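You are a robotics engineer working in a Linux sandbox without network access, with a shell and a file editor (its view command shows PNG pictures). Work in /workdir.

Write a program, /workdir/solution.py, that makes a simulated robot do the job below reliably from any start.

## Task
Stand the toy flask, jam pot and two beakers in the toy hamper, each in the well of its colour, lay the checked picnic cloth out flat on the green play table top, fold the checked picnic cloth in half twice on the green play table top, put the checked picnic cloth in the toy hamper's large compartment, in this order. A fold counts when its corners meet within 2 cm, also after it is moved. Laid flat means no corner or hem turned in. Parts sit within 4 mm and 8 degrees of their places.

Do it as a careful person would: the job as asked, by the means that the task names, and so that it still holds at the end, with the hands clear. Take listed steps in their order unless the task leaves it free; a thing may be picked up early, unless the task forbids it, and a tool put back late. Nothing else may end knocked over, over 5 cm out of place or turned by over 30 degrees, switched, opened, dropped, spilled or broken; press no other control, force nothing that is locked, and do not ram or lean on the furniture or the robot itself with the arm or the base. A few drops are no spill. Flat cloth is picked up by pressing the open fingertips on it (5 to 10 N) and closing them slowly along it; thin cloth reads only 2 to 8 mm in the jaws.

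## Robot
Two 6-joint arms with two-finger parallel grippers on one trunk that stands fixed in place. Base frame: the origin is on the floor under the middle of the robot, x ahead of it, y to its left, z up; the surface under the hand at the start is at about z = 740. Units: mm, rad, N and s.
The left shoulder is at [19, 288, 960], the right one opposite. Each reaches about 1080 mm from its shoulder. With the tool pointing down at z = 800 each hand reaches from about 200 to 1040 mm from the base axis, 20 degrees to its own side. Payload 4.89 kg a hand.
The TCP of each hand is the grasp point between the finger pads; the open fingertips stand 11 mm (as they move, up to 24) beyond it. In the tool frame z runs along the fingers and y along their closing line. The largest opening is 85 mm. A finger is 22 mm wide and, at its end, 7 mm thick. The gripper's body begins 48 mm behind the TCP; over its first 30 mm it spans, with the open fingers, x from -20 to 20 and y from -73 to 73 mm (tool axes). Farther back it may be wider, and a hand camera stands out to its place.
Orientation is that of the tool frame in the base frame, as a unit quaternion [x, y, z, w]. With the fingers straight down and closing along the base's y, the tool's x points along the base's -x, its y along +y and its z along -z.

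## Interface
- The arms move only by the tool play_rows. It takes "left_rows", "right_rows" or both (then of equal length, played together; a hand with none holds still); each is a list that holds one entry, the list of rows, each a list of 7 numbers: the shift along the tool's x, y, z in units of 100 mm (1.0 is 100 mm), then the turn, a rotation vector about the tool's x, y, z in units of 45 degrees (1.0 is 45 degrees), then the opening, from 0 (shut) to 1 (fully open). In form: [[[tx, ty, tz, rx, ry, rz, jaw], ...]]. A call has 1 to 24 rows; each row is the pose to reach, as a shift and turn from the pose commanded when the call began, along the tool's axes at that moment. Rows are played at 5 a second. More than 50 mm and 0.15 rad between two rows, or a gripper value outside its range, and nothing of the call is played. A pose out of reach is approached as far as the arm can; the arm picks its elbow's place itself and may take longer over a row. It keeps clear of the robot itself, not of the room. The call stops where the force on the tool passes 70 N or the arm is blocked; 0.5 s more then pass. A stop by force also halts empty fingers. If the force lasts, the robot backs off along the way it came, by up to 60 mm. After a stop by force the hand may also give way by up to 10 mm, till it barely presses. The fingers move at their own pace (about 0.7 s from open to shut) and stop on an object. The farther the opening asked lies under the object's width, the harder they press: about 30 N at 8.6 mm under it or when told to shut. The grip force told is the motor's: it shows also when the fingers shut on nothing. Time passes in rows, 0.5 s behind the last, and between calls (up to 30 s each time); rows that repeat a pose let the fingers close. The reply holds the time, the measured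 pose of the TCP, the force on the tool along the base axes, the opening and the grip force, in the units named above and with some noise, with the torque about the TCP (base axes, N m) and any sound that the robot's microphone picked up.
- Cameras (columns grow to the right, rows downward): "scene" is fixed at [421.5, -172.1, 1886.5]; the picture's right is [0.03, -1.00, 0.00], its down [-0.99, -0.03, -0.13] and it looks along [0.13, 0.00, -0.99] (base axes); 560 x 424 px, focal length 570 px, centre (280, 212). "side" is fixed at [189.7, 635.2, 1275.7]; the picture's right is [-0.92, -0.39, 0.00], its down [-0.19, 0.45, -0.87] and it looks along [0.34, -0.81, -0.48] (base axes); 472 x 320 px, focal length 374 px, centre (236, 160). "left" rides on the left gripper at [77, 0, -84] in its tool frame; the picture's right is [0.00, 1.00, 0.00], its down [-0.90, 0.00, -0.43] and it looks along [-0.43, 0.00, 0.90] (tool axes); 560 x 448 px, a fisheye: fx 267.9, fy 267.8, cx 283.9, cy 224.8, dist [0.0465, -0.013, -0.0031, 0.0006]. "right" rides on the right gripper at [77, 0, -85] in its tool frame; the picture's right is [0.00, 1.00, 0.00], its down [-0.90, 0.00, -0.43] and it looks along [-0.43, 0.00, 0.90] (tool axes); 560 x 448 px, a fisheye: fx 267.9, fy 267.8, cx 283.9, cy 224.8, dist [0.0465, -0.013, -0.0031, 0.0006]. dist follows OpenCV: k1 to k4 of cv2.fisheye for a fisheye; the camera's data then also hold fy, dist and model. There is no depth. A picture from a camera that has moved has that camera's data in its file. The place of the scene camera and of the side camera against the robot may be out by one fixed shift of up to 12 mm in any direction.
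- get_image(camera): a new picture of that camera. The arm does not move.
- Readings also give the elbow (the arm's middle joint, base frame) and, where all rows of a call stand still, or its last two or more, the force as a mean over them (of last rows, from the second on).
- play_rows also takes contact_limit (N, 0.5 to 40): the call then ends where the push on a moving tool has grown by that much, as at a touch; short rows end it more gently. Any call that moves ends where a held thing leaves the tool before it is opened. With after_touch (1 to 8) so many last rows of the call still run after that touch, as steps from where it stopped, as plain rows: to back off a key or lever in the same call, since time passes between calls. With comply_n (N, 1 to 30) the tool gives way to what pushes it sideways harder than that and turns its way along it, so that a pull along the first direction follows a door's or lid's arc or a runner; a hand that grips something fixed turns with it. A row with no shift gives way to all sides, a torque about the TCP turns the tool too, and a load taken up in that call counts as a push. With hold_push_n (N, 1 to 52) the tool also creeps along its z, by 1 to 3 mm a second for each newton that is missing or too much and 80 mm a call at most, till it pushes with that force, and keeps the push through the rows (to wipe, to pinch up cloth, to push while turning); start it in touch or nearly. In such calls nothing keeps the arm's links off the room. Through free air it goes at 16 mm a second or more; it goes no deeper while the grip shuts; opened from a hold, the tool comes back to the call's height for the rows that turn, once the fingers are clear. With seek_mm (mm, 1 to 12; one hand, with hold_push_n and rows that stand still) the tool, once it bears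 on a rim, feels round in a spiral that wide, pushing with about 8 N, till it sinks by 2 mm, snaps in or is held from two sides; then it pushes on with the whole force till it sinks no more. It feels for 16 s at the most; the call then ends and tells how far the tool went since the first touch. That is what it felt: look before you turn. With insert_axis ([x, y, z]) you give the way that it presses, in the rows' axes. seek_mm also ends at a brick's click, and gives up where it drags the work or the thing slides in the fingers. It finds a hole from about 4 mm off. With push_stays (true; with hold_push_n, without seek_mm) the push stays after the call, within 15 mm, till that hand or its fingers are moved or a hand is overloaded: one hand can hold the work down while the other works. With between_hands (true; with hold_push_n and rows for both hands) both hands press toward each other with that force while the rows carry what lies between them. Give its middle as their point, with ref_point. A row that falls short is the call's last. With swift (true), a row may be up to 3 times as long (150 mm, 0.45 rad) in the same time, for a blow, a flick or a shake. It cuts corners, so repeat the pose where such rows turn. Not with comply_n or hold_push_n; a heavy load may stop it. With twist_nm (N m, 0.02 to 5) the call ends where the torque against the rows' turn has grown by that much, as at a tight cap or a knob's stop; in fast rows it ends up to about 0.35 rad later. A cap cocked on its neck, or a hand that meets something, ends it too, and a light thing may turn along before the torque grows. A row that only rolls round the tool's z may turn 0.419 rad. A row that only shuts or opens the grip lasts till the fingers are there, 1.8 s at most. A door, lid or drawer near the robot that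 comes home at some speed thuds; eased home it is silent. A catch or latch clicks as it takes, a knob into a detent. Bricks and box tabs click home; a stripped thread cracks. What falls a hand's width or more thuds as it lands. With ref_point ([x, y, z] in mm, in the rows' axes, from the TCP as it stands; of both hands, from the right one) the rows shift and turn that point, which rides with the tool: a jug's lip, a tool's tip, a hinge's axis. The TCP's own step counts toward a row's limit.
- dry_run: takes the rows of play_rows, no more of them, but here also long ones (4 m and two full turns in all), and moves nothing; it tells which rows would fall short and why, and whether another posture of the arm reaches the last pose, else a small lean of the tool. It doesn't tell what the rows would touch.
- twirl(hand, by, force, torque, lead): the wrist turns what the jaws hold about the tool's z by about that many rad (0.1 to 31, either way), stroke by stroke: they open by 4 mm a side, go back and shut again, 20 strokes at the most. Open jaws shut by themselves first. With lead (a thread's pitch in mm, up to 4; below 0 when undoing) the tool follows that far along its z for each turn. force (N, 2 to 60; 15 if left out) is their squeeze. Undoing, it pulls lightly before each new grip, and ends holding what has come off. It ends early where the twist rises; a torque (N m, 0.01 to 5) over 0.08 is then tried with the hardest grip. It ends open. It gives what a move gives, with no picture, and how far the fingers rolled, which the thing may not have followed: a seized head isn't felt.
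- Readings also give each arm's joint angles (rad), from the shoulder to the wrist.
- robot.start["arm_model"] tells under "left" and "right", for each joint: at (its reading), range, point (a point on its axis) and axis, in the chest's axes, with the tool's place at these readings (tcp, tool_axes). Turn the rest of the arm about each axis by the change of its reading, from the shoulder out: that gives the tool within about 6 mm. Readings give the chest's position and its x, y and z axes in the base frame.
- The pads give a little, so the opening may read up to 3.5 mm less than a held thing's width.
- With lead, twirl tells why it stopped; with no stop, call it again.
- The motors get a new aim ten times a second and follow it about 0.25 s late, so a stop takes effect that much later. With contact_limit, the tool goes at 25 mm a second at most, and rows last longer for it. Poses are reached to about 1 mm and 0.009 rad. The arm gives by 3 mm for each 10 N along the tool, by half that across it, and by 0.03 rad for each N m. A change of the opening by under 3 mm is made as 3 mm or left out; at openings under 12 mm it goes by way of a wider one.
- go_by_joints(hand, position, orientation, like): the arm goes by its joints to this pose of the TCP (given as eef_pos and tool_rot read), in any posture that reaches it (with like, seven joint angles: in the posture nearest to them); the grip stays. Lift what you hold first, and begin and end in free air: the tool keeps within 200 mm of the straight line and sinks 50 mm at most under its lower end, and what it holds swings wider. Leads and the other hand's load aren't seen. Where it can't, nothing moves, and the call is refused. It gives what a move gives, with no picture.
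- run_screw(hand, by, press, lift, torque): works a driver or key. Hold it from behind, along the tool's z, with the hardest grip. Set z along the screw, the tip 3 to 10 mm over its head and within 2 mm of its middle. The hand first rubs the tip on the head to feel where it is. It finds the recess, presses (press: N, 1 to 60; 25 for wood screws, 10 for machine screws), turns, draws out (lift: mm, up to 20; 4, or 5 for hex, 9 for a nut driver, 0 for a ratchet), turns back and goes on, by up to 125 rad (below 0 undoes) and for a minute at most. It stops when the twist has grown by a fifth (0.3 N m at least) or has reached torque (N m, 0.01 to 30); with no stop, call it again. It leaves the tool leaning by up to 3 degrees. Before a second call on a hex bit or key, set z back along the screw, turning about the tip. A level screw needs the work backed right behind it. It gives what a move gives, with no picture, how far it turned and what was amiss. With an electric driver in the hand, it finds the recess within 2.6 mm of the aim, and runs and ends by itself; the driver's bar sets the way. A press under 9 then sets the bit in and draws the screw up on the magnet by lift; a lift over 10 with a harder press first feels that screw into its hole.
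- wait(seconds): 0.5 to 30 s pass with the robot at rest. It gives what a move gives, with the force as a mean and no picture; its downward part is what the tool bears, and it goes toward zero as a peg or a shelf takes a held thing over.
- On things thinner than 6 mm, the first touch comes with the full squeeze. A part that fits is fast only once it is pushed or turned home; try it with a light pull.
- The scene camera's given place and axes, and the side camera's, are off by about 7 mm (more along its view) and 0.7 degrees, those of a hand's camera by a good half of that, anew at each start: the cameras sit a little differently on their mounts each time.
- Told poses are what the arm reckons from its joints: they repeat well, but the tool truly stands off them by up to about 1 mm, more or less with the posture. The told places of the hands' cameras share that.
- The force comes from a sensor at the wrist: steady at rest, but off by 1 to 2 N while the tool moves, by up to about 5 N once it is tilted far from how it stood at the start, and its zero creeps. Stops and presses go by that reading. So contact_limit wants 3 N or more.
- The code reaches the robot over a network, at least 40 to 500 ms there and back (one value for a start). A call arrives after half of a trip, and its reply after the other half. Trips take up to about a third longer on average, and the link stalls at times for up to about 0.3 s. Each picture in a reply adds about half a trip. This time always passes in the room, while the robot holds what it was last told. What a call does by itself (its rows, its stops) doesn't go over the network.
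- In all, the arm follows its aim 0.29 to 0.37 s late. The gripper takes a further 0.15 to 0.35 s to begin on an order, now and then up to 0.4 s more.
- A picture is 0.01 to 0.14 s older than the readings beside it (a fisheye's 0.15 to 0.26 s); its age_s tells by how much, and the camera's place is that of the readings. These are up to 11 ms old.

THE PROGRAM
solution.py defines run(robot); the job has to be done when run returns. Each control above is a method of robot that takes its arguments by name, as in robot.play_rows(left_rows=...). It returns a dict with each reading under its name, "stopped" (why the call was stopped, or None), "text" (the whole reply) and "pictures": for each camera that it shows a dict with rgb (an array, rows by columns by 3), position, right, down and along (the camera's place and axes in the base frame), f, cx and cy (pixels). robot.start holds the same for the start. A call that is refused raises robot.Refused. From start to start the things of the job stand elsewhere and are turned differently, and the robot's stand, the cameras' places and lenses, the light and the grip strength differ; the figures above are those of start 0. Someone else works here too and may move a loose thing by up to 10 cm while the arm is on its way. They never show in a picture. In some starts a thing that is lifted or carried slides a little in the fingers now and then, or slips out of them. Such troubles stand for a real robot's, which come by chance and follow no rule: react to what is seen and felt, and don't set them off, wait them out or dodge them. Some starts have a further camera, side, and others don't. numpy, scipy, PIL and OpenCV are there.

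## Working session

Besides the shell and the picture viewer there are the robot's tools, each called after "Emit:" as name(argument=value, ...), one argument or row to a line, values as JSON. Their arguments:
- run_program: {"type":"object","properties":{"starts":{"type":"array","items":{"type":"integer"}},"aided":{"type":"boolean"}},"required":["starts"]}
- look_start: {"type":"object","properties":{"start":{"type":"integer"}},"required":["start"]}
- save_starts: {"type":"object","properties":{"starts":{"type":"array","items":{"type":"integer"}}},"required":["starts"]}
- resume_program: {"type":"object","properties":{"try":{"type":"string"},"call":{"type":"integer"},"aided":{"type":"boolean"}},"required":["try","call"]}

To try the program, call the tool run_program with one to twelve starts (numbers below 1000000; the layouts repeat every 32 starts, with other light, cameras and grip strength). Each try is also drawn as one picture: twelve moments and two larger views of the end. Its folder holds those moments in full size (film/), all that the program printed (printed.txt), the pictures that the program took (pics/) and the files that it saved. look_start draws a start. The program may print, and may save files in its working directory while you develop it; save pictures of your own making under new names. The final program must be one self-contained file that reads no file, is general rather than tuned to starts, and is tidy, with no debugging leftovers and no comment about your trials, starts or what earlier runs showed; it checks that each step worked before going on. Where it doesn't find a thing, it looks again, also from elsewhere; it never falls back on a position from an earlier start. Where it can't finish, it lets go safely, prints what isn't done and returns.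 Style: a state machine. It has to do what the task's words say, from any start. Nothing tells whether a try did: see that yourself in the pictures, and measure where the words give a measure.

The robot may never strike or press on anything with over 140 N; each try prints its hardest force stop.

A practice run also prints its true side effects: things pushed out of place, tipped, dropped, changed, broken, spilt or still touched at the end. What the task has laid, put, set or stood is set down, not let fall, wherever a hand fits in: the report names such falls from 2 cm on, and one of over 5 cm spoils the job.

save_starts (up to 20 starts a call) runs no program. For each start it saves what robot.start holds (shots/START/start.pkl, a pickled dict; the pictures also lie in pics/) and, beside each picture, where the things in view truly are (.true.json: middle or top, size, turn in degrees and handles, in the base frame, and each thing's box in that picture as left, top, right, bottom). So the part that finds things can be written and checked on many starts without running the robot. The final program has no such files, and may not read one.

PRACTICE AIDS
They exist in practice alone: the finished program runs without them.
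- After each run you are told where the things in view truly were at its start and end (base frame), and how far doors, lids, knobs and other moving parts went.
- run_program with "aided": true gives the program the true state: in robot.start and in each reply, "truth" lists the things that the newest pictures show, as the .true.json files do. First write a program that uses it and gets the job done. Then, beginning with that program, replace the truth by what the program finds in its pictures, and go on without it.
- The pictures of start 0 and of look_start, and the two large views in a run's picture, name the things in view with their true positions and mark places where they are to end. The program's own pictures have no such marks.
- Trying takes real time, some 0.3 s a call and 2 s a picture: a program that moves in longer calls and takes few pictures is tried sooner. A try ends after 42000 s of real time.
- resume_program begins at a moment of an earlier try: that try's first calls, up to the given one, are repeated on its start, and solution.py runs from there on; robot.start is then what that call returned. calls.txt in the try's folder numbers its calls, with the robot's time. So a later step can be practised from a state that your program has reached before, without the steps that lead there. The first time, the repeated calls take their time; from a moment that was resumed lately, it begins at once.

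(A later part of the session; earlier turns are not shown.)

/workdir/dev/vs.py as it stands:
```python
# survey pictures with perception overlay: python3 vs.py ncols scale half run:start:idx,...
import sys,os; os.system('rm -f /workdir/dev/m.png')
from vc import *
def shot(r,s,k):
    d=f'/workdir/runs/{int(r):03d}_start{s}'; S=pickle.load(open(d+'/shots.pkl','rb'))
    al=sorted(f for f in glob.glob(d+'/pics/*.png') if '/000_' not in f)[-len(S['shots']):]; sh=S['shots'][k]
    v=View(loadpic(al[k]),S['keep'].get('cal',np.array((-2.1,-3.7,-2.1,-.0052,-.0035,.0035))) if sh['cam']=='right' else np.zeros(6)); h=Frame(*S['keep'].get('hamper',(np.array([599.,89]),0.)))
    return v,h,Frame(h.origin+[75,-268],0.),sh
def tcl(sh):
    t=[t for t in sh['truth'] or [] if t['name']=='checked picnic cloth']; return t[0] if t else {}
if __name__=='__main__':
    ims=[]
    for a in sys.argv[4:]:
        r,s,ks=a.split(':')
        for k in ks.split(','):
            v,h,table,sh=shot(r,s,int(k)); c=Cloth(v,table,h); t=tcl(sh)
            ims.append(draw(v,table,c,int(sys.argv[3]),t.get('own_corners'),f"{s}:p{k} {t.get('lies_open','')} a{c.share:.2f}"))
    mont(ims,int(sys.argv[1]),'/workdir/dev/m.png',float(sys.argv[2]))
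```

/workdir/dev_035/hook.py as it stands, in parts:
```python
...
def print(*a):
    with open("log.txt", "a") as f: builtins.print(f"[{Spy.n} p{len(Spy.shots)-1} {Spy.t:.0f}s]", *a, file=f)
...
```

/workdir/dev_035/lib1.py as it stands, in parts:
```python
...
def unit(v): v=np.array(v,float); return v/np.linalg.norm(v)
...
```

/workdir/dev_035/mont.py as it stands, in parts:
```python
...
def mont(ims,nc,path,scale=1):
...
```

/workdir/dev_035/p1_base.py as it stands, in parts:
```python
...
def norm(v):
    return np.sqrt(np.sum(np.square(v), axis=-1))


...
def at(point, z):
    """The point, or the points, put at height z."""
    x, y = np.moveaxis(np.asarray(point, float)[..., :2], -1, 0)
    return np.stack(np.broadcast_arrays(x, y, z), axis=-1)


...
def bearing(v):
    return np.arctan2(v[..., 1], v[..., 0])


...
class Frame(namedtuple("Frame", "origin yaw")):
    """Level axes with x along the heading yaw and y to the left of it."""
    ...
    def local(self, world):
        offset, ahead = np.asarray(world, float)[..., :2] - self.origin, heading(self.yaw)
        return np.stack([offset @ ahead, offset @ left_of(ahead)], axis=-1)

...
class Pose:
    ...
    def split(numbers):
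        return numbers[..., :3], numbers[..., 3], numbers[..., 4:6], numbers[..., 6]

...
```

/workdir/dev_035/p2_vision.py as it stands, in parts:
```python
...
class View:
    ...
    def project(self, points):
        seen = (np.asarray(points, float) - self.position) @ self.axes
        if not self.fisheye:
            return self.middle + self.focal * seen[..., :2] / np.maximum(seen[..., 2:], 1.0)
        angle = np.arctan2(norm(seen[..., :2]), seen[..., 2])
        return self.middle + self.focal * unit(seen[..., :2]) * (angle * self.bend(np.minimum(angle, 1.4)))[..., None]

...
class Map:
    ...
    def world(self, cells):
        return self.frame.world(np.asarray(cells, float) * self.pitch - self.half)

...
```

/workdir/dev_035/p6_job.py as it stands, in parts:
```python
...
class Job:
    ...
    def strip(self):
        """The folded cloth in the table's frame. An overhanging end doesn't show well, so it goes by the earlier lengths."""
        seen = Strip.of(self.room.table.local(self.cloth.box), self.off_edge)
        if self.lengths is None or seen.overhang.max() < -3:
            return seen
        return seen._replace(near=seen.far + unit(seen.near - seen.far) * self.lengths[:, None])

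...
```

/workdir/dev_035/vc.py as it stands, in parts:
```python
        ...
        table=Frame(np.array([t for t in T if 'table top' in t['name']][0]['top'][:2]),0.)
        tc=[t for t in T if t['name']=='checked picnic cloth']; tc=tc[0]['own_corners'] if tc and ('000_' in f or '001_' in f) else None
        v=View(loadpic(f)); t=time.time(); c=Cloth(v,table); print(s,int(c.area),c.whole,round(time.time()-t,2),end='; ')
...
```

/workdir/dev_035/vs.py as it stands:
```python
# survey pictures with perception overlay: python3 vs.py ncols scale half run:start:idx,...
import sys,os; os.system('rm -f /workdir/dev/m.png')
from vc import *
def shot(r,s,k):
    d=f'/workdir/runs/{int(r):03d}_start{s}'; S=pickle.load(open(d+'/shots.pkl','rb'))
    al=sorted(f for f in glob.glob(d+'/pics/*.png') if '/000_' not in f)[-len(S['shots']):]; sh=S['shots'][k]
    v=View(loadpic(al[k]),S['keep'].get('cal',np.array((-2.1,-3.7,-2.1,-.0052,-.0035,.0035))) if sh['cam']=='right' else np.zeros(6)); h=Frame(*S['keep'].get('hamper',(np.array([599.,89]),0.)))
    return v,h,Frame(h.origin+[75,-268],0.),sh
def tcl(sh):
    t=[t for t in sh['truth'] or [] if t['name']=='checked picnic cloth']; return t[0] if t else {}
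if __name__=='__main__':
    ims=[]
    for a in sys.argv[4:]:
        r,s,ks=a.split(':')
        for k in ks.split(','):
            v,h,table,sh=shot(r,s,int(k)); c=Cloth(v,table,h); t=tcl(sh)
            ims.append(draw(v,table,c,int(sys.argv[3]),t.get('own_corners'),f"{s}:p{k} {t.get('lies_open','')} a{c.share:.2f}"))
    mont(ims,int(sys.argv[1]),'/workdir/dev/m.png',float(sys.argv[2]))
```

View /workdir/dev/m.png

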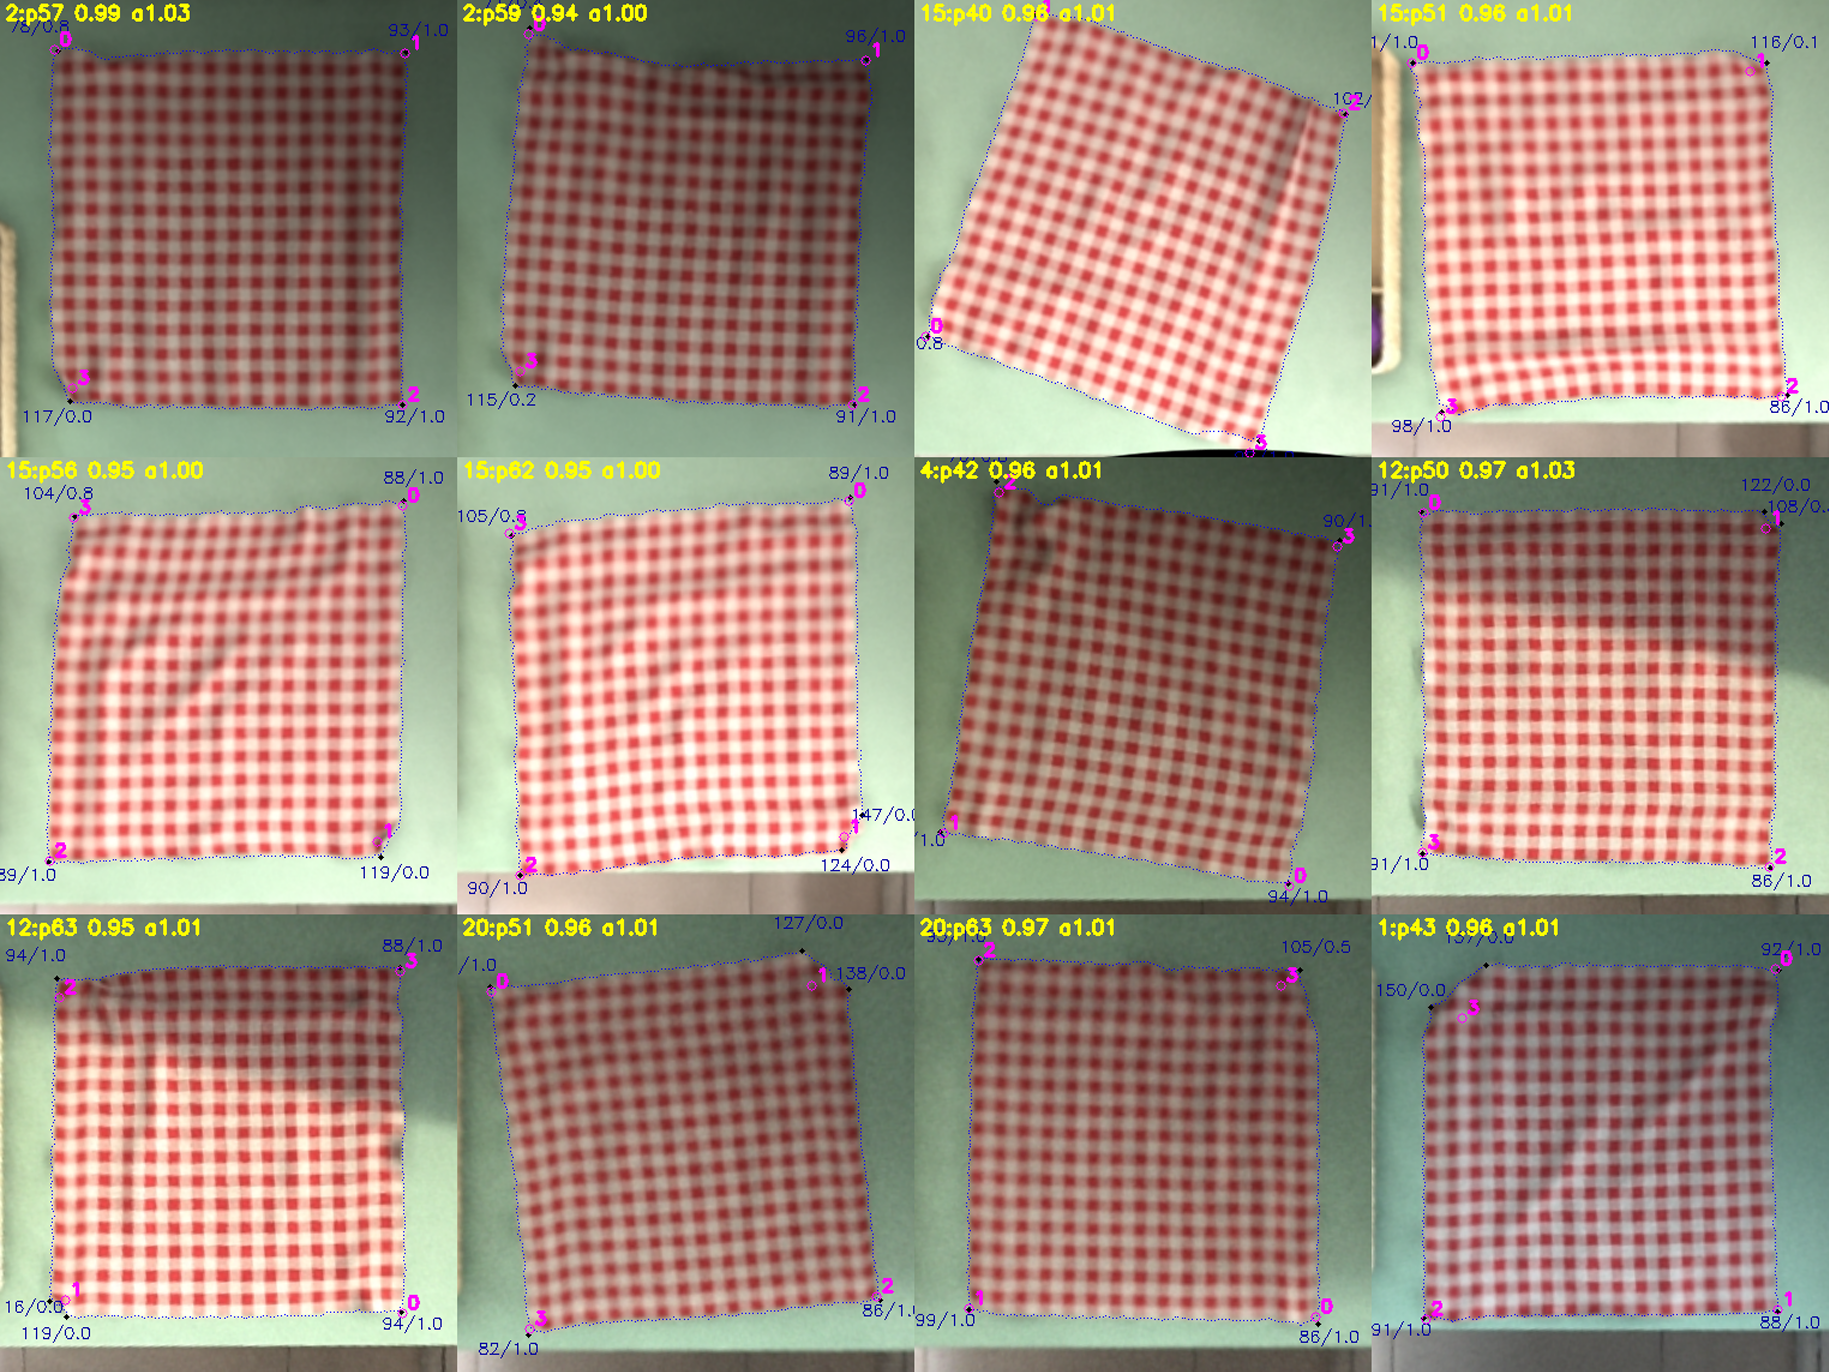

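```bash
cd /workdir && cat > dev/ear.py <<'E'
# zoomed rectified corners: python3 ear.py ncols run:start:corner:idx,...
import sys; sys.argv,A=sys.argv[:1],sys.argv[1:]
from vs import *
ims=[]
for a in A[1:]:
    r,s,cn,ks=a.split(':')
    for k in ks.split(','):
        v,h,table,sh=shot(r,s,int(k)); t=tcl(sh); C=np.array(t['own_corners']); c=C[int(cn)]; m=C[:,:2].mean(0)
        f=Frame(c[:2]+18*unit(m-c[:2]),bearing(c[:2]-m)-np.pi/4); g=np.stack(np.meshgrid(np.arange(55,-55,-.5),np.arange(55,-55,-.5),indexing='ij'),-1)
        px=v.project(at(f.world(g),742)).astype(np.float32); im=cv2.remap(np.ascontiguousarray(v.rgb[...,:3]).astype(np.uint8),px[...,0],px[...,1],cv2.INTER_CUBIC)
        im=np.clip(im*(215/np.percentile(im,97)),0,255).astype(np.uint8)
        l=f.local(c); cv2.circle(im,(int((55-l[1])*2),int((55-l[0])*2)),3,(0,0,255),1)
        cv2.putText(im,f"{s}:p{k} c{cn} z{c[2]-740:.0f}",(3,14),0,.5,(255,255,0),2); ims.append(im)
mont(ims,int(A[0]),'/workdir/dev/m.png',1.0)
E
sed -n 1,75p dev/p2_vision.py; cat dev/vc.py | head -30
```

```text
# ---------------------------------------------------------------------------------------- pictures

TABLE_CHROMA = np.array([-0.20, -0.14])
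OWN_FINGERS = np.array([(0, 448), (70, 328), (125, 322), (165, 266), (206, 266), (206, 335), (188, 355), (215, 392),
                        (353, 392), (380, 355), (362, 335), (362, 266), (403, 266), (443, 322), (498, 328), (560, 440),
                        (560, 448)], np.int32)


def pick(layer, pixels, blend=cv2.INTER_LINEAR):
    """The layer's values at a row or a grid of pixels."""
    if not pixels.size:
        return np.zeros(pixels.shape[:-1] + layer.shape[2:])
    values = cv2.remap(np.asarray(layer, np.float32), pixels.reshape(len(pixels), -1, 2).astype(np.float32), None, blend)
    return values.reshape(pixels.shape[:-1] + layer.shape[2:])


class View:
    """One picture with its camera. Colours are judged against the table's green, which shows the cast."""

    def __init__(self, picture, mount_error):
        self.picture = picture
        self.fisheye = picture.get("model") == "fisheye"
        self.focal = np.array([picture["f"], picture.get("fy", picture["f"])])
        self.middle = np.array([picture["cx"], picture["cy"]]) - 0.5
        self.remount(mount_error)
        self.rgb = np.asarray(picture["rgb"], np.float32)
        self.log = np.log(cv2.GaussianBlur(self.rgb, (0, 0), 0.7) + 4)
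        red, blue = self.log[..., 0] - self.log[..., 1], self.log[..., 2] - self.log[..., 1]
        self.green = (red + blue < -0.17) & (red < -0.02) & (blue < -0.02)
        cast = [np.median(c[self.green]) for c in (red, blue)] - TABLE_CHROMA if self.green.sum() > 2000 else (0, 0)
        self.red, self.blue = red - np.float32(cast[0]), blue - np.float32(cast[1])
        self.white = ramp(self.red + self.blue, -0.22, -0.12) * ramp(-np.hypot(self.red, self.blue), -0.36, -0.24)
        self.clear = np.ones(red.shape, np.float32)
        if self.fisheye:
            self.clear = cv2.circle(0 * self.clear, tuple(int(c) for c in self.middle), 290, 1, -1)
            cv2.fillPoly(self.clear, [OWN_FINGERS], 0)

    def remount(self, error):
        """Corrects the camera's told place by a shift and a turn in its own axes."""
        axes = np.column_stack([self.picture[name] for name in ("right", "down", "along")])
        self.position = np.asarray(self.picture["position"]) + axes @ error[:3]
        self.axes = axes @ turn(error[3:])

    def bend(self, angle):
        return np.polyval([*self.picture["dist"][::-1], 1.0], angle ** 2)

    def project(self, points):
        seen = (np.asarray(points, float) - self.position) @ self.axes
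        if not self.fisheye:
            return self.middle + self.focal * seen[..., :2] / np.maximum(seen[..., 2:], 1.0)
        angle = np.arctan2(norm(seen[..., :2]), seen[..., 2])
        return self.middle + self.focal * unit(seen[..., :2]) * (angle * self.bend(np.minimum(angle, 1.4)))[..., None]

    def on_level(self, pixels, z):
        """The points at height z that the pixels show."""
        flat = (np.asarray(pixels, float) - self.middle) / self.focal
        if self.fisheye:
            angle = norm(flat)
            for _ in range(6):
                angle = norm(flat) / self.bend(angle)
            flat = unit(flat) * np.tan(np.minimum(angle, 1.5))[..., None]
        rays = at(flat, 1.0) @ self.axes.T
        return self.position + rays * ((z - self.position[2]) / np.minimum(rays[..., 2:], -1e-3))

    def sample(self, layers, points):
        """The values of the picture's layers at a grid of points."""
        pixels = self.project(points)
        return [pick(layer, pixels) for layer in layers]

    def colour(self, name):
        """How surely, from 0 to 1, each pixel has the named colour."""
        red, blue = self.red, self.blue
        if name == "blue":
            return ramp(blue - red, 0.25, 0.55) * ramp(-red, 0.05, 0.15) * ramp(blue, 0.0, 0.15)
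# view cloth perception: python3 vc.py ncols scale files...
import sys,glob,pickle,time,json
src=''.join(open('/workdir/dev/'+f).read() for f in ('p1_base.py','p2_vision.py','p3_toys.py','p4_cloth.py')); exec(src)
from geo import loadpic; from mont import mont
def draw(view,table,c,half=230,tc=None,tag=''):
    g=Map(Frame(c.centre,0.),(half,half),1.,742)
    im=np.clip(view.sample([view.rgb],g.points)[0],0,255).astype(np.uint8)[::-1,::-1].copy()
    px=lambda p:tuple(int(round(v)) for v in (2*half-g.cells(p))[::-1])
    for p in c.outline[::3]: cv2.circle(im,px(p),0,(0,0,255),-1)
    for k in c.corners:
        cv2.circle(im,px(k.point),2,(0,0,0),-1)
        cv2.putText(im,'%d/%.1f'%(np.degrees(k.angle),k.sureness),px(k.point-unit(k.sides[0]+k.sides[1])*20+[0,30]),0,.45,(0,0,160),1)
    if tc is not None:
        for i,p in enumerate(tc): cv2.circle(im,px(p),4,(255,0,255),1); cv2.putText(im,str(i),px(np.array(p[:2])+[4,-4]),0,.5,(255,0,255),2)
    cv2.putText(im,tag,(4,16),0,.55,(255,255,0),2)
    return im
if __name__=='__main__':
    ims=[]
    for f in sys.argv[3:]:
        s=int(f.split('_start')[1].split('/')[0]) if '_start' in f else int(f.split('shots/')[1].split('/')[0])
        T=json.load(open(f'/workdir/shots/{s%32}/pics/000_scene.true.json'))['things']
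        table=Frame(np.array([t for t in T if 'table top' in t['name']][0]['top'][:2]),0.)
        tc=[t for t in T if t['name']=='checked picnic cloth']; tc=tc[0]['own_corners'] if tc and ('000_' in f or '001_' in f) else None
        v=View(loadpic(f)); t=time.time(); c=Cloth(v,table); print(s,int(c.area),c.whole,round(time.time()-t,2),end='; ')
        if c.area: ims.append(draw(v,table,c,170,tc,str(s)))
    mont(ims,int(sys.argv[1]),'/workdir/dev/m.png',float(sys.argv[2]))
```

```bash
cd /workdir/dev && python3 ear.py 8 035:2:3:43,45,47,50,52,54,57,59 035:15:1:34,36,37,40,43,44,46,49,51,54,56,60,62 035:12:1:42,44,46,48,50,53,54,56,58,61,63 035:20:1:46,48,50,51,53 035:20:3:51,53,55,57,60,62,63 035:1:3:39,40,42,43
```

```text
(no output)
```

View /workdir/dev/m.png

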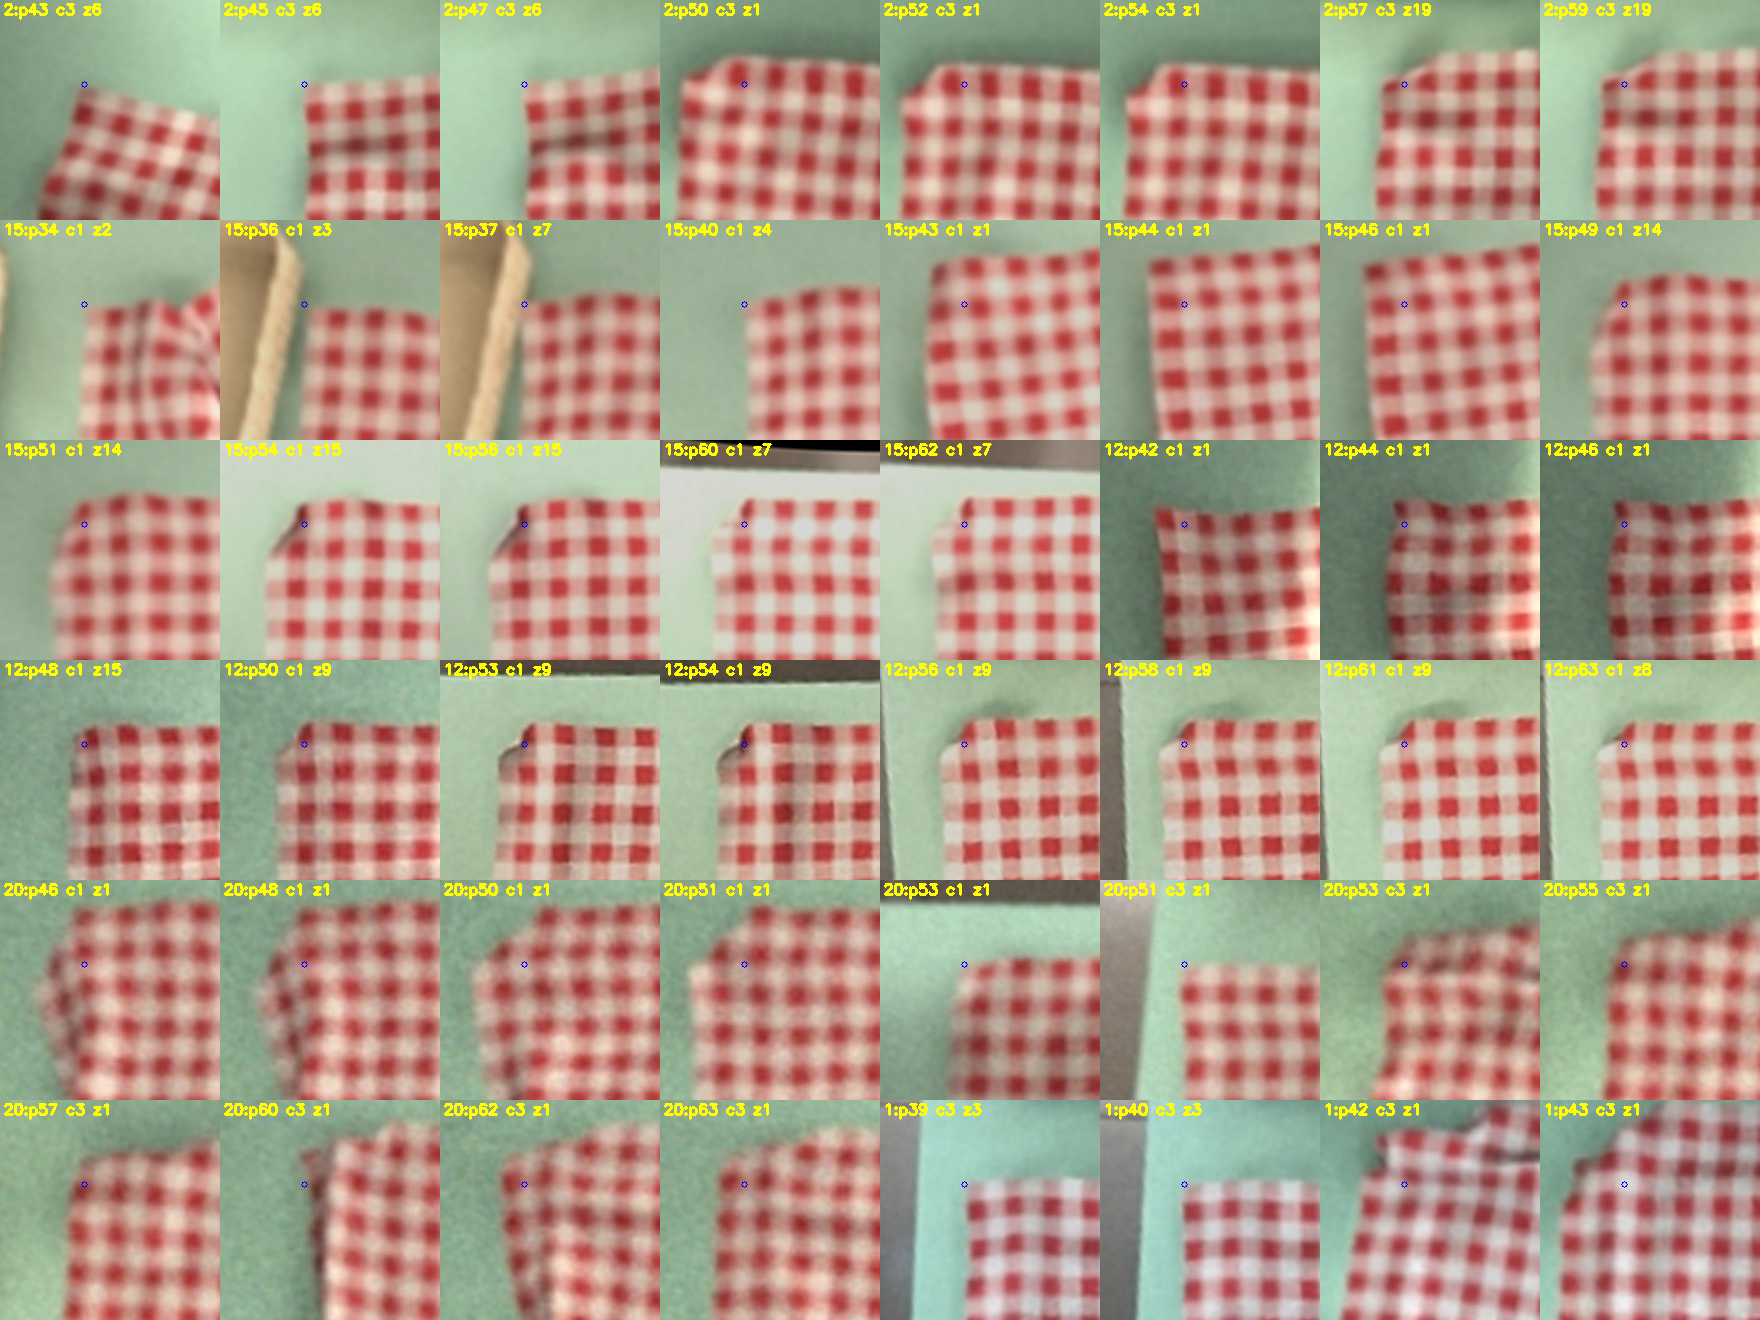

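```bash
cd /workdir && head -c 1500 runs/035_start2/calls.txt; echo; grep -n -B1 -A3 ' laid ' runs/035_start2/log.txt | cut -c1-220 | sed -n 20,44p; ls runs/035_start2 runs/035_start2/pics | head -20
```

```text
1 4.4 s play_rows
2 4.7 s get_image
3 9.8 s play_rows
4 10.0 s get_image
5 12.8 s play_rows
6 13.0 s get_image
7 17.1 s play_rows
8 17.4 s get_image
9 21.3 s play_rows
10 21.5 s get_image
11 24.7 s play_rows
12 25.0 s get_image
13 28.8 s play_rows
14 29.1 s get_image
15 31.3 s play_rows
16 31.6 s get_image
17 35.2 s play_rows
18 35.5 s get_image
19 37.3 s play_rows
20 39.7 s play_rows
21 41.9 s play_rows
22 42.2 s get_image
23 45.2 s play_rows
24 45.5 s get_image
25 48.7 s play_rows
26 48.9 s get_image
27 51.1 s play_rows
28 51.3 s get_image
29 53.7 s play_rows
30 54.0 s get_image
31 55.9 s play_rows
32 58.1 s play_rows
33 60.4 s play_rows
34 60.7 s get_image
35 63.3 s play_rows
36 63.5 s get_image
37 66.5 s play_rows
38 66.7 s get_image
39 69.0 s play_rows
40 69.2 s get_image
41 72.2 s play_rows
42 72.5 s get_image
43 74.3 s play_rows
44 76.6 s play_rows
45 78.8 s play_rows
46 79.1 s get_image
47 81.7 s play_rows
48 82.0 s get_image
49 85.0 s play_rows
50 85.2 s get_image
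51 87.4 s play_rows
52 87.6 s get_image
53 90.0 s play_rows
54 90.3 s get_image
55 92.1 s play_rows
56 94.5 s play_rows
57 96.7 s play_rows
58 96.9 s get_image
59 100.7 s play_rows
60 101.0 s get_image
61 105.7 s play_rows
62 114.3 s play_rows
63 115.9 s play_rows
64 119.0 s play_rows
65 119.2 s get_image
66 121.0 s play_rows
67 126.0 s play_rows
68 128.1 s play_rows
69 128.3 s get_image
70 131.9 s play_rows
71 137.0 s play_rows
72 138.6 s play_rows
73 138.9 s get_image
74 140.2 s play_rows
75 143.1 s play_
63:[138 p42 322s]   laid 480,-164,1 706,-57,1 614,-306,1 592,-421,5 open 0.64 top 21
64-[140 p42 326s] opened [(-1.6, 2.7), (-1.5, 2.3)]
65-[143 p43 333s] SEE 471,-159,1 742,-56,1 625,-317,2 586,-421,6 open 0.72 top 19 share 0.77 True [297. 290. 297. 290.] unev 117.1
66-[143 p43 333s] == LAY_FLAT
--
68-[146 p43 355s] pinched [2.4, 2.0] [('r', 2.4, 2.8, 0.0), ('l', 2.0, 2.4, 0.0)]
69:[152 p44 371s]   laid 725,-69,1 713,-351,1 491,-359,3 478,-76,6 open 0.81 top 29
70-[154 p44 376s] opened [(-1.6, 5.4), (-1.6, 4.4)]
71-[157 p45 382s] SEE 770,-71,1 718,-352,1 491,-359,3 478,-76,6 open 0.89 top 17 share 0.95 True [288. 257. 293. 291.] unev 9.2
72-[157 p45 382s] == SMOOTH
--
77-[167 p48 424s] pinched [9.2, 2.4] [('r', 9.2, 3.0, 0.0), ('l', 2.4, 2.7, 0.0)]
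78:[173 p49 440s]   laid 714,-356,1 479,-355,1 477,-65,2 702,-86,0 open 0.81 top 24
79-[175 p49 445s] opened [(-1.2, 1.8), (-1.2, 4.2)]
80-[178 p50 451s] SEE 755,-354,1 479,-355,1 477,-65,2 711,-91,1 open 0.86 top 20 share 0.91 True [297. 281. 287. 244.] unev 10.9
81-[178 p50 451s] == SMOOTH
--
89-[194 p55 508s] pinched [2.0, 2.4] [('r', 2.0, 3.8, 0.0), ('l', 2.4, 2.2, 0.0)]
90:[199 p56 521s]   laid 776,-50,1 773,-297,1 480,-297,1 494,-64,18 open 0.87 top 22
91-[201 p56 526s] opened [(-1.2, 3.2), (-1.6, 3.0)]
92-[204 p57 533s] SEE 776,-49,1 773,-341,2 480,-339,1 494,-64,19 open 0.99 top 19 share 1.03 True [299. 294. 293. 292.] unev 14.7
93-[204 p57 533s] == LAY_FLAT
--
95-[207 p57 564s] pinched [2.0, 2.4] [('r', 2.0, 2.4, 0.0), ('l', 2.4, 1.6, 0.0)]
96:[213 p58 579s]   laid 722,-75,1 713,-367,1 461,-357,1 486,-81,19 open 0.84 top 25
runs/035_start2:
calls.txt
film
film.png
log.txt
pics
printed.txt
shots.pkl
solution.py

runs/035_start2/pics:
000_left.json
000_left.png
000_right.json
000_right.png
000_scene.json
000_scene.png
000_side.json
000_side.png
002_right.json
```

```bash
cd /workdir && cat > dev/held.py <<'E'
import re,sys,numpy as np,glob
rows=[]
for f in sorted(glob.glob(f'/workdir/runs/{sys.argv[1]}_start*/log.txt')):
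    s=f.split('start')[1].split('/')[0]; ch=None; prev=None
    cs=lambda l:np.array([[int(v) for v in m] for m in re.findall(r'(-?\d+),(-?\d+),(-?\d+)',l)][:4],float)
    for l in open(f):
        if 'CHOSE' in l:
            ids=re.findall(r"\((\d|'-'), \d+, [\d.]+\)",l.split(' d ')[0]); ch=dict(ids=ids,lead=int(re.search(r'lead (-?\d+)',l)[1]),out=eval(re.search(r'out (\[.*?\])',l)[1]),before=prev,st=False)
        elif ch and 'pinched' in l: ch.setdefault('w',[]).append(l.split('pinched ')[1].strip())
        elif ch and 'stretched' in l: ch['st']=True
        elif ch and ' laid ' in l: ch['laid']=cs(l.split('laid')[1]); ch['p']=l.split()[1]
        elif ' SEE ' in l:
            c=cs(l.split('SEE')[1]); 
            if ch and 'laid' in ch and len(ch['ids'])==2 and "'-'" not in ch['ids'] and len(c):
                a,b=map(int,ch['ids']); o=[]
                for i,j in ((a,b),(b,a)):
                    k=(2*i-j)%4; d=lambda C:np.linalg.norm(C[i,:2]-C[k,:2]); e=lambda C:np.linalg.norm(C[i,:2]-C[j,:2])
                    o.append('c%d z0 %2d laid %3d z%2d -> %3d z%2d'%(i,ch['before'][i,2],d(ch['laid']),ch['laid'][i,2],d(c),c[i,2]))
                print(s,ch['p'],' | '.join(o),'hem %d->%d'%(e(ch['laid']),e(c)),'lead',ch['lead'],'out',ch['out'],'S'*ch['st'],re.sub(r"'|, \d\.\d, [\d.]+\)$",'',ch['w'][0])[:70],re.search(r'open \S+',l)[0])
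            ch=None if ch and 'laid' in ch else ch; prev=c
E
python3 dev/held.py 035
```

```text
0 p39 c2 z0 11 laid 252 z 3 -> 293 z 4 | c3 z0  1 laid 236 z 1 -> 276 z 1 hem 283->286 lead 0 out [0, 0]  [1.9, 1.9] [(r, 1.9, 7.2, 0.0), (l, 1.9, 3.2, 0.0)] open 0.95
1 p38 c0 z0  1 laid 250 z 1 -> 287 z 1 | c1 z0  1 laid 235 z 1 -> 285 z 1 hem 283->273 lead 59 out [0, -1] S [9.9, 2.4] [(r, 9.9, 0.4, 0.0), (l, 2.4, 1.4, 0.0)] open 0.9
1 p41 c3 z0  3 laid 220 z 0 -> 231 z 1 | c0 z0  1 laid 239 z 1 -> 282 z 1 hem 282->275 lead 0 out [-10, 7]  [2.4, 9.3] [(r, 2.4, 1.4, 0.0), (l, 9.3, 1.4, 0.0)] open 0.93
1 p44 c1 z0  2 laid 245 z 1 -> 288 z 1 | c2 z0  1 laid 242 z 1 -> 279 z 1 hem 292->290 lead -105 out [1, -2]  [2.4, 2.1] [(r, 2.4, 1.4, 0.0), (l, 2.1, 1.2, 0.0)] open 0.98
12 p41 c0 z0  1 laid 246 z 1 -> 278 z 1 | c1 z0  5 laid 247 z 1 -> 253 z 1 hem 290->279 lead 0 out [-2, 3]  [2.3, 2.1] [(r, 2.1, 2.7, 0.0), (l, 2.1, 1.4, 0.0)] open 0.89
12 p47 c2 z0  0 laid 214 z 2 -> 247 z 1 | c3 z0  1 laid 232 z 1 -> 283 z 2 hem 292->291 lead -180 out [6, -5]  [2.1, 2.1] [(r, 2.1, 3.1, 0.0), (l, 2.1, 2.5, 0.0)] open 0.92
12 p52 c3 z0  1 laid 236 z 1 -> 264 z 1 | c0 z0  1 laid 222 z 1 -> 267 z 1 hem 292->279 lead 0 out [-1, -3]  [2.3, 2.3] [(r, 2.3, 1.9, 0.0), (l, 2.3, 1.4, 0.0)] open 0.9
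12 p55 c2 z0  1 laid 209 z 1 -> 246 z 1 | c3 z0  2 laid 238 z 1 -> 277 z 3 hem 276->285 lead 0 out [-10, 0]  [2.3, 2.1] [(r, 2.1, 2.2, 0.0), (l, 2.1, 1.4, 0.0)] open 0.92
12 p60 c2 z0  1 laid 203 z 3 -> 244 z 1 | c3 z0  3 laid 236 z 1 -> 285 z 3 hem 281->285 lead 0 out [-7, -2]  [2.3, 2.3] [(r, 2.3, 1.8, 0.0), (l, 2.3, 3.8, 0.2)] open 0.93
14 p37 c1 z0  2 laid 247 z 1 -> 284 z 1 | c2 z0  5 laid 245 z 1 -> 285 z 1 hem 298->291 lead -180 out [0, 1]  [2.0, 2.0] [(r, 2.0, 1.8, 0.0), (l, 2.0, 7.1, 0.6)] open 0.96
15 p33 c0 z0  6 laid 261 z 1 -> 265 z 1 | c1 z0  1 laid 107 z 2 -> 155 z 2 hem 240->237 lead 90 out [-1, 102] S [3.1, 1.9] [(r, 3.1, 1.9, 0.0), (l, 1.9, 1.3, 0.0)] open 0.73
15 p39 c2 z0  1 laid 242 z 1 -> 268 z 1 | c3 z0  1 laid 248 z 1 -> 286 z 3 hem 270->293 lead -105 out [-1, -45]  [1.9, 2.4] [(r, 1.9, 3.7, 0.2), (l, 2.4, 6.5, 0.6)] open 0.96
15 p42 c1 z0  4 laid 221 z 1 -> 226 z 1 | c0 z0  1 laid 232 z 1 -> 281 z 3 hem 271->277 lead 0 out [4, 11]  [1.9, 1.9] [(r, 1.9, 5.9, 0.4), (l, 1.9, 3.8, 0.2)] open 0.86
15 p48 c3 z0  3 laid 247 z 1 -> 288 z 4 | c2 z0  1 laid 233 z14 -> 273 z 1 hem 292->283 lead -180 out [2, 4]  [1.6, 1.9] [(r, 1.6, 8.4, 0.0), (l, 1.9, 2.8, 0.0)] open 0.95
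15 p53 c3 z0  3 laid 197 z 3 -> 242 z 1 | c0 z0  5 laid 280 z 1 -> 285 z 1 hem 267->288 lead 14 out [-93, 7]  [2.4, 1.9] [(r, 2.4, 5.7, 0.4), (l, 1.9, 1.7, 0.0)] open 0.9
15 p59 c2 z0  1 laid 221 z12 -> 276 z 6 | c1 z0 15 laid 238 z 5 -> 282 z 7 hem 261->267 lead -180 out [2, 0] S [1.9, 1.6] [(r, 1.9, 3.0, 0.0), (l, 1.6, 6.1, 0.0)] open 0.93
2 p44 c0 z0  1 laid 247 z 1 -> 292 z 1 | c1 z0  1 laid 222 z 1 -> 227 z 1 hem 282->285 lead 0 out [-22, 3]  [2.4, 2.0] [(r, 2.4, 2.8, 0.0), (l, 2.0, 2.4, 0.0)] open 0.89
2 p49 c3 z0  6 laid 225 z 0 -> 235 z 1 | c0 z0  1 laid 235 z 1 -> 276 z 1 hem 270->266 lead 0 out [-7, 0]  [9.2, 2.4] [(r, 9.2, 3.0, 0.0), (l, 2.4, 2.7, 0.0)] open 0.86
2 p56 c1 z0  1 laid 247 z 1 -> 292 z 2 | c2 z0  3 laid 233 z 1 -> 275 z 1 hem 293->293 lead -90 out [2, 0]  [2.0, 2.4] [(r, 2.0, 3.8, 0.0), (l, 2.4, 2.2, 0.0)] open 0.99
2 p58 c1 z0  2 laid 252 z 1 -> 287 z 1 | c0 z0  1 laid 236 z 1 -> 281 z 1 hem 292->281 lead 0 out [-2, -13]  [2.0, 2.4] [(r, 2.0, 2.4, 0.0), (l, 2.4, 1.6, 0.0)] open 0.94
20 p52 c3 z0  1 laid 221 z 0 -> 250 z 1 | c0 z0 11 laid 236 z 2 -> 283 z 5 hem 272->276 lead 0 out [0, -2]  [2.7, 2.0] [(r, 2.4, 1.1, 0.0), (l, 2.0, 1.8, 0.0)] open 0.92
20 p59 c2 z0  1 laid 242 z 1 -> 283 z 6 | c3 z0  1 laid 227 z 0 -> 274 z 1 hem 252->251 lead 0 out [-8, 2]  [9.5, 2.7] [(r, 8.2, 3.0, 0.0), (l, 2.4, 1.7, 0.0)] open 0.9
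3 p35 c0 z0  1 laid 280 z 1 -> 288 z 2 | c3 z0  1 laid 229 z 1 -> 273 z 1 hem 266->291 lead 0 out [-20, 93]  [2.8, 2.3] [(r, 2.3, 1.9, 0.0), (l, 2.3, 2.6, 0.0)] open 0.95
4 p37 c0 z0  1 laid 238 z 1 -> 274 z 1 | c1 z0  1 laid 266 z 2 -> 283 z 1 hem 267->294 lead -180 out [0, -89]  [2.1, 2.7] [(r, 2.1, 1.8, 0.0), (l, 2.7, 5.2, 0.3)] open 0.94
4 p44 c1 z0  1 laid 251 z 1 -> 294 z 2 | c2 z0  7 laid 233 z 1 -> 261 z 1 hem 281->279 lead 0 out [3, -4]  [2.1, 2.4] [(r, 2.1, 3.8, 0.2), (l, 2.4, 2.0, 0.0)] open 0.89
4 p49 c3 z0  1 laid 243 z 1 -> 285 z 1 | c0 z0  1 laid 216 z 1 -> 259 z 1 hem 279->277 lead -90 out [0, -2]  [2.4, 2.7] [(r, 2.4, 3.7, 0.0), (l, 2.4, 2.9, 0.0)] open 0.9
4 p55 c0 z0  1 laid 217 z 0 -> 247 z 1 | c1 z0  1 laid 247 z 1 -> 271 z 1 hem 255->246 lead -90 out [1, 1] S [8.4, 3.3] [(r, 2.7, 3.1, 0.0), (l, 2.1, 3.1, 0.0)] open 0.85
5 p35 c0 z0  1 laid 255 z 1 -> 294 z 1 | c1 z0  3 laid 250 z 1 -> 287 z 1 hem 289->290 lead -180 out [-4, 0]  [2.1, 2.3] [(r, 2.1, 2.8, 0.0), (l, 2.3, 1.7, 0.0)] open 0.96
9 p38 c0 z0  1 laid 246 z 1 -> 285 z 1 | c1 z0  1 laid 239 z 1 -> 288 z 1 hem 293->293 lead 0 out [-1, 0]  [2.4, 2.4] [(r, 2.4, 1.6, 0.0), (l, 2.4, 0.5, 0.0)] open 0.99
```

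```bash
cd /workdir && for r in 017 028; do python3 dev/held.py $r 2>&1 | cut -c1-150; echo; done
```

```text
0 p34 c1 z0  1 laid 224 z 1 -> 248 z 1 | c2 z0 13 laid 247 z 1 -> 293 z 1 hem 287->289 lead 90 out [0, 12]  [1.9, 8.1] [(r, 1.9, 2.0, 0.0, 0.1), (l, 2
1 p37 c0 z0  1 laid 233 z 1 -> 279 z 1 | c3 z0  1 laid 228 z 1 -> 267 z 1 hem 280->293 lead 90 out [-6, 13]  [2.1, 2.1] [(r, 2.1, 0.7, 0.0, 0.2), (l, 
1 p43 c2 z0  1 laid 206 z 1 -> 247 z 1 | c3 z0  1 laid 254 z 1 -> 288 z 1 hem 286->282 lead -180 out [0, 3]  [2.1, 2.1] [(r, 2.1, 2.0, 0.0, 0.0), (l, 
12 p42 c0 z0  1 laid 235 z 1 -> 260 z 1 | c1 z0  4 laid 249 z 1 -> 294 z 1 hem 272->269 lead -180 out [15, -11]  [2.3, 1.7] [(r, 2.3, 2.7, 0.0, 0.0), 
12 p46 c1 z0  1 laid 217 z 1 -> 244 z 1 | c2 z0  2 laid 250 z 1 -> 293 z 1 hem 278->279 lead 90 out [0, 3]  [1.7, 2.1] [(r, 1.7, 1.8, 0.0, 0.2), (l, 2
15 p33 c0 z0  1 laid 234 z 1 -> 280 z 4 | c1 z0  1 laid 232 z 1 -> 264 z 1 hem 283->285 lead -180 out [2, -12]  [2.4, 1.9] [(r, 2.4, 2.2, 0.0, 0.1), (
2 p35 c2 z0  1 laid 213 z 1 -> 252 z 1 | c3 z0  5 laid 216 z 1 -> 259 z 2 hem 295->295 lead 90 out [0, 1]  [2.0, 2.4] [(r, 2.0, 3.6, 0.0, 0.0), (l, 2.
2 p46 c3 z0  2 laid 237 z 1 -> 264 z 1 | c0 z0  1 laid 235 z 4 -> 287 z 1 hem 298->289 lead 90 out [8, 1]  [2.0, 2.0] [(r, 2.0, 2.9, 0.0, 0.1), (l, 2.
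20 p31 c0 z0  1 laid 250 z 1 -> 290 z 1 | c1 z0 11 laid 226 z 1 -> 257 z 1 hem 280->294 lead -180 out [1, -16]  [2.0, 2.7] [(r, 2.0, 2.4, 0.0, 0.0), (
20 p35 c1 z0  1 laid 240 z 1 -> 286 z 1 | c2 z0  4 laid 236 z 1 -> 274 z 1 hem 294->285 lead 75 out [1, -11]  [11.2, 4.8] [(r, 11.2, 2.0, 0.0, 0.0), (
3 p56 c2 z0  1 laid 233 z 7 -> 267 z 1 | c1 z0 20 laid 238 z 9 -> 283 z11 hem 276->269 lead -180 out [7, -13]  [2.1, 2.3] [(r, 2.1, 2.7, 0.0, 0.0), (l
30 p38 c2 z0  1 laid 252 z 1 -> 294 z 1 | c3 z0  1 laid 241 z 1 -> 286 z 1 hem 293->294 lead -180 out [8, 1]  [6.8, 2.0] [(r, 2.0, 4.0, 0.0, 0.0), (l,
4 p44 c2 z0  1 laid 261 z 1 -> 266 z 1 | c1 z0  2 laid 250 z 1 -> 286 z 1 hem 255->285 lead 90 out [0, 60] S [2.1, 3.9] [(r, 2.1, 3.0, 0.0, 0.3), (l, 
4 p49 c2 z0  1 laid 238 z 1 -> 284 z 1 | c3 z0  3 laid 221 z 1 -> 231 z 1 hem 254->259 lead -180 out [4, -1] S [2.1, 2.4] [(r, 2.1, 3.2, 0.0, 0.0), (l
5 p42 c0 z0  1 laid 213 z 0 -> 254 z 1 | c1 z0  1 laid 242 z 1 -> 284 z 1 hem 281->278 lead 75 out [5, 0]  [3.6, 6.3] [(r, 2.1, 2.9, 0.0, 0.2), (l, 2.
5 p48 c3 z0  8 laid 243 z 1 -> 289 z 1 | c0 z0  1 laid 237 z 0 -> 281 z 1 hem 258->255 lead -180 out [-4, 1] S [9.7, 8.0] [(r, 9.7, 2.4, 0.0, 0.0), (l
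8 p47 c1 z0  4 laid 241 z 1 -> 263 z 2 | c0 z0  1 laid 208 z 4 -> 249 z 1 hem 251->293 lead 90 out [-67, 25]  [2.0, 10.8] [(r, 2.0, 3.8, 0.0, 0.4), (l
9 p37 c1 z0  2 laid 247 z 1 -> 292 z 1 | c2 z0  1 laid 226 z 1 -> 278 z 2 hem 295->298 lead -180 out [3, -2]  [2.1, 6.6] [(r, 2.1, 1.7, 0.0, 0.0), (l,

0 p39 c1 z0  1 laid 241 z15 -> 256 z19 | c2 z0  1 laid 239 z 1 -> 269 z 1 hem 250->263 lead -90 out [2, -65] S [(11.8, 8.0), (12.9, 8.1)] [(r, 0.0, 2.
0 p44 c3 z0 19 laid 232 z 1 -> 230 z 1 | c2 z0  1 laid 126 z 1 -> 125 z 1 hem 232->243 lead 0 out [-4, 54] S [(11.8, 6.9), (12.6, 8.0)] [(r, 1.9, 2.7,
1 p42 c3 z0  6 laid 244 z 2 -> 292 z 7 | c0 z0  1 laid 224 z 0 -> 261 z 1 hem 285->286 lead -90 out [4, -4] S [(11.7, 8.4), (11.7, 7.1)] [(r, 2.1, 0.6
12 p38 c0 z0  1 laid 242 z 1 -> 269 z 1 | c3 z0  1 laid 243 z 1 -> 283 z 1 hem 282->295 lead -180 out [7, -31] S [(10.5, 6.4), (10.5, 7.8)] [(r, 2.1, 
14 p39 c1 z0  1 laid 244 z 1 -> 272 z29 | c2 z0  4 laid 244 z 1 -> 289 z 4 hem 262->265 lead 0 out [1, 17] S [(10.6, 9.3), (10.9, 8.5)] [(r, 2.3, 2.1,
2 p38 c3 z0  1 laid 237 z 1 -> 266 z 1 | c0 z0  1 laid 248 z 1 -> 262 z 1 hem 268->252 lead -75 out [-10, 2] S [(11.2, 7.0), (10.4, 7.8)] [(r, 2.8, 3.
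2 p44 c1 z0  4 laid 188 z 1 -> 193 z 1 | c2 z0  3 laid 251 z 0 -> 256 z 1 hem 290->287 lead 0 out [-2, 8]  [(10.8, 7.6), (10.8, 6.8)] [(r, 2.0, 2.3, 0
20 p40 c1 z0  1 laid 241 z 1 -> 286 z 1 | c2 z0  2 laid 233 z13 -> 284 z 3 hem 290->294 lead -90 out [16, -3]  [(11.2, 7.4), (11.2, 7.9)] [(r, 2.4, 1.
24 p33 c1 z0  1 laid 295 z22 -> 288 z12 | c3 z0  5 laid 295 z 2 -> 288 z 2 hem 295->288 lead 0 out [-1, 40] S [(11.6, 6.7), (11.2, 7.0)] [(r, 2.6, 2.1
24 p37 c1 z0 12 laid  74 z17 ->  73 z21 | c2 z0  1 laid 102 z 6 -> 102 z 6 hem 186->183 lead 14 out [-35, 79]  [(11.9, 7.0), (11.2, 6.6)] [(r, 1.7, 3.
3 p38 c1 z0  5 laid 248 z 1 -> 289 z 1 | c0 z0  1 laid 208 z 1 -> 214 z 1 hem 282->284 lead -90 out [-2, 3]  [(11.3, 11.4), (11.5, 9.2)] [(r, 2.3, 2.9
3 p46 c2 z0  2 laid 210 z 1 -> 246 z 1 | c1 z0  1 laid 225 z 0 -> 232 z 3 hem 289->285 lead 0 out [-11, -4] S [(12.0, 7.8), (12.0, 8.8)] [(r, 3.7, 2.6
5 p37 c0 z0  1 laid 177 z 1 -> 183 z 1 | c1 z0  3 laid 245 z 1 -> 281 z 1 hem 273->283 lead -105 out [16, -12]  [(10.5, 8.2), (10.5, 5.6)] [(r, 2.3, 1
5 p45 c1 z0  3 laid 253 z12 -> 286 z 3 | c2 z0  1 laid 182 z 0 -> 180 z 1 hem 247->242 lead 14 out [11, -2] S [(11.1, 6.4), (11.1, 7.1)] [(r, 4.0, 2.4
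8 p38 c3 z0  3 laid 213 z 1 -> 263 z 1 | c0 z0  1 laid 216 z 0 -> 254 z 1 hem 290->283 lead -90 out [3, -3]  [(10.4, 8.0), (10.4, 8.8)] [(r, 0.0, 4.2,
8 p42 c2 z0  1 laid 124 z 1 -> 124 z 1 | c1 z0  1 laid 157 z 3 -> 172 z11 hem 260->275 lead 0 out [-3, 8]  [(10.8, 7.4), (10.4, 8.6)] [(r, 1.3, 2.5, 0
9 p41 c0 z0  1 laid 228 z 1 -> 267 z 1 | c1 z0  1 laid 255 z 1 -> 275 z 1 hem 238->263 lead 0 out [-58, 0]  [(11.2, 8.6), (11.5, 7.1)] [(r, 2.4, 3.7, 
```

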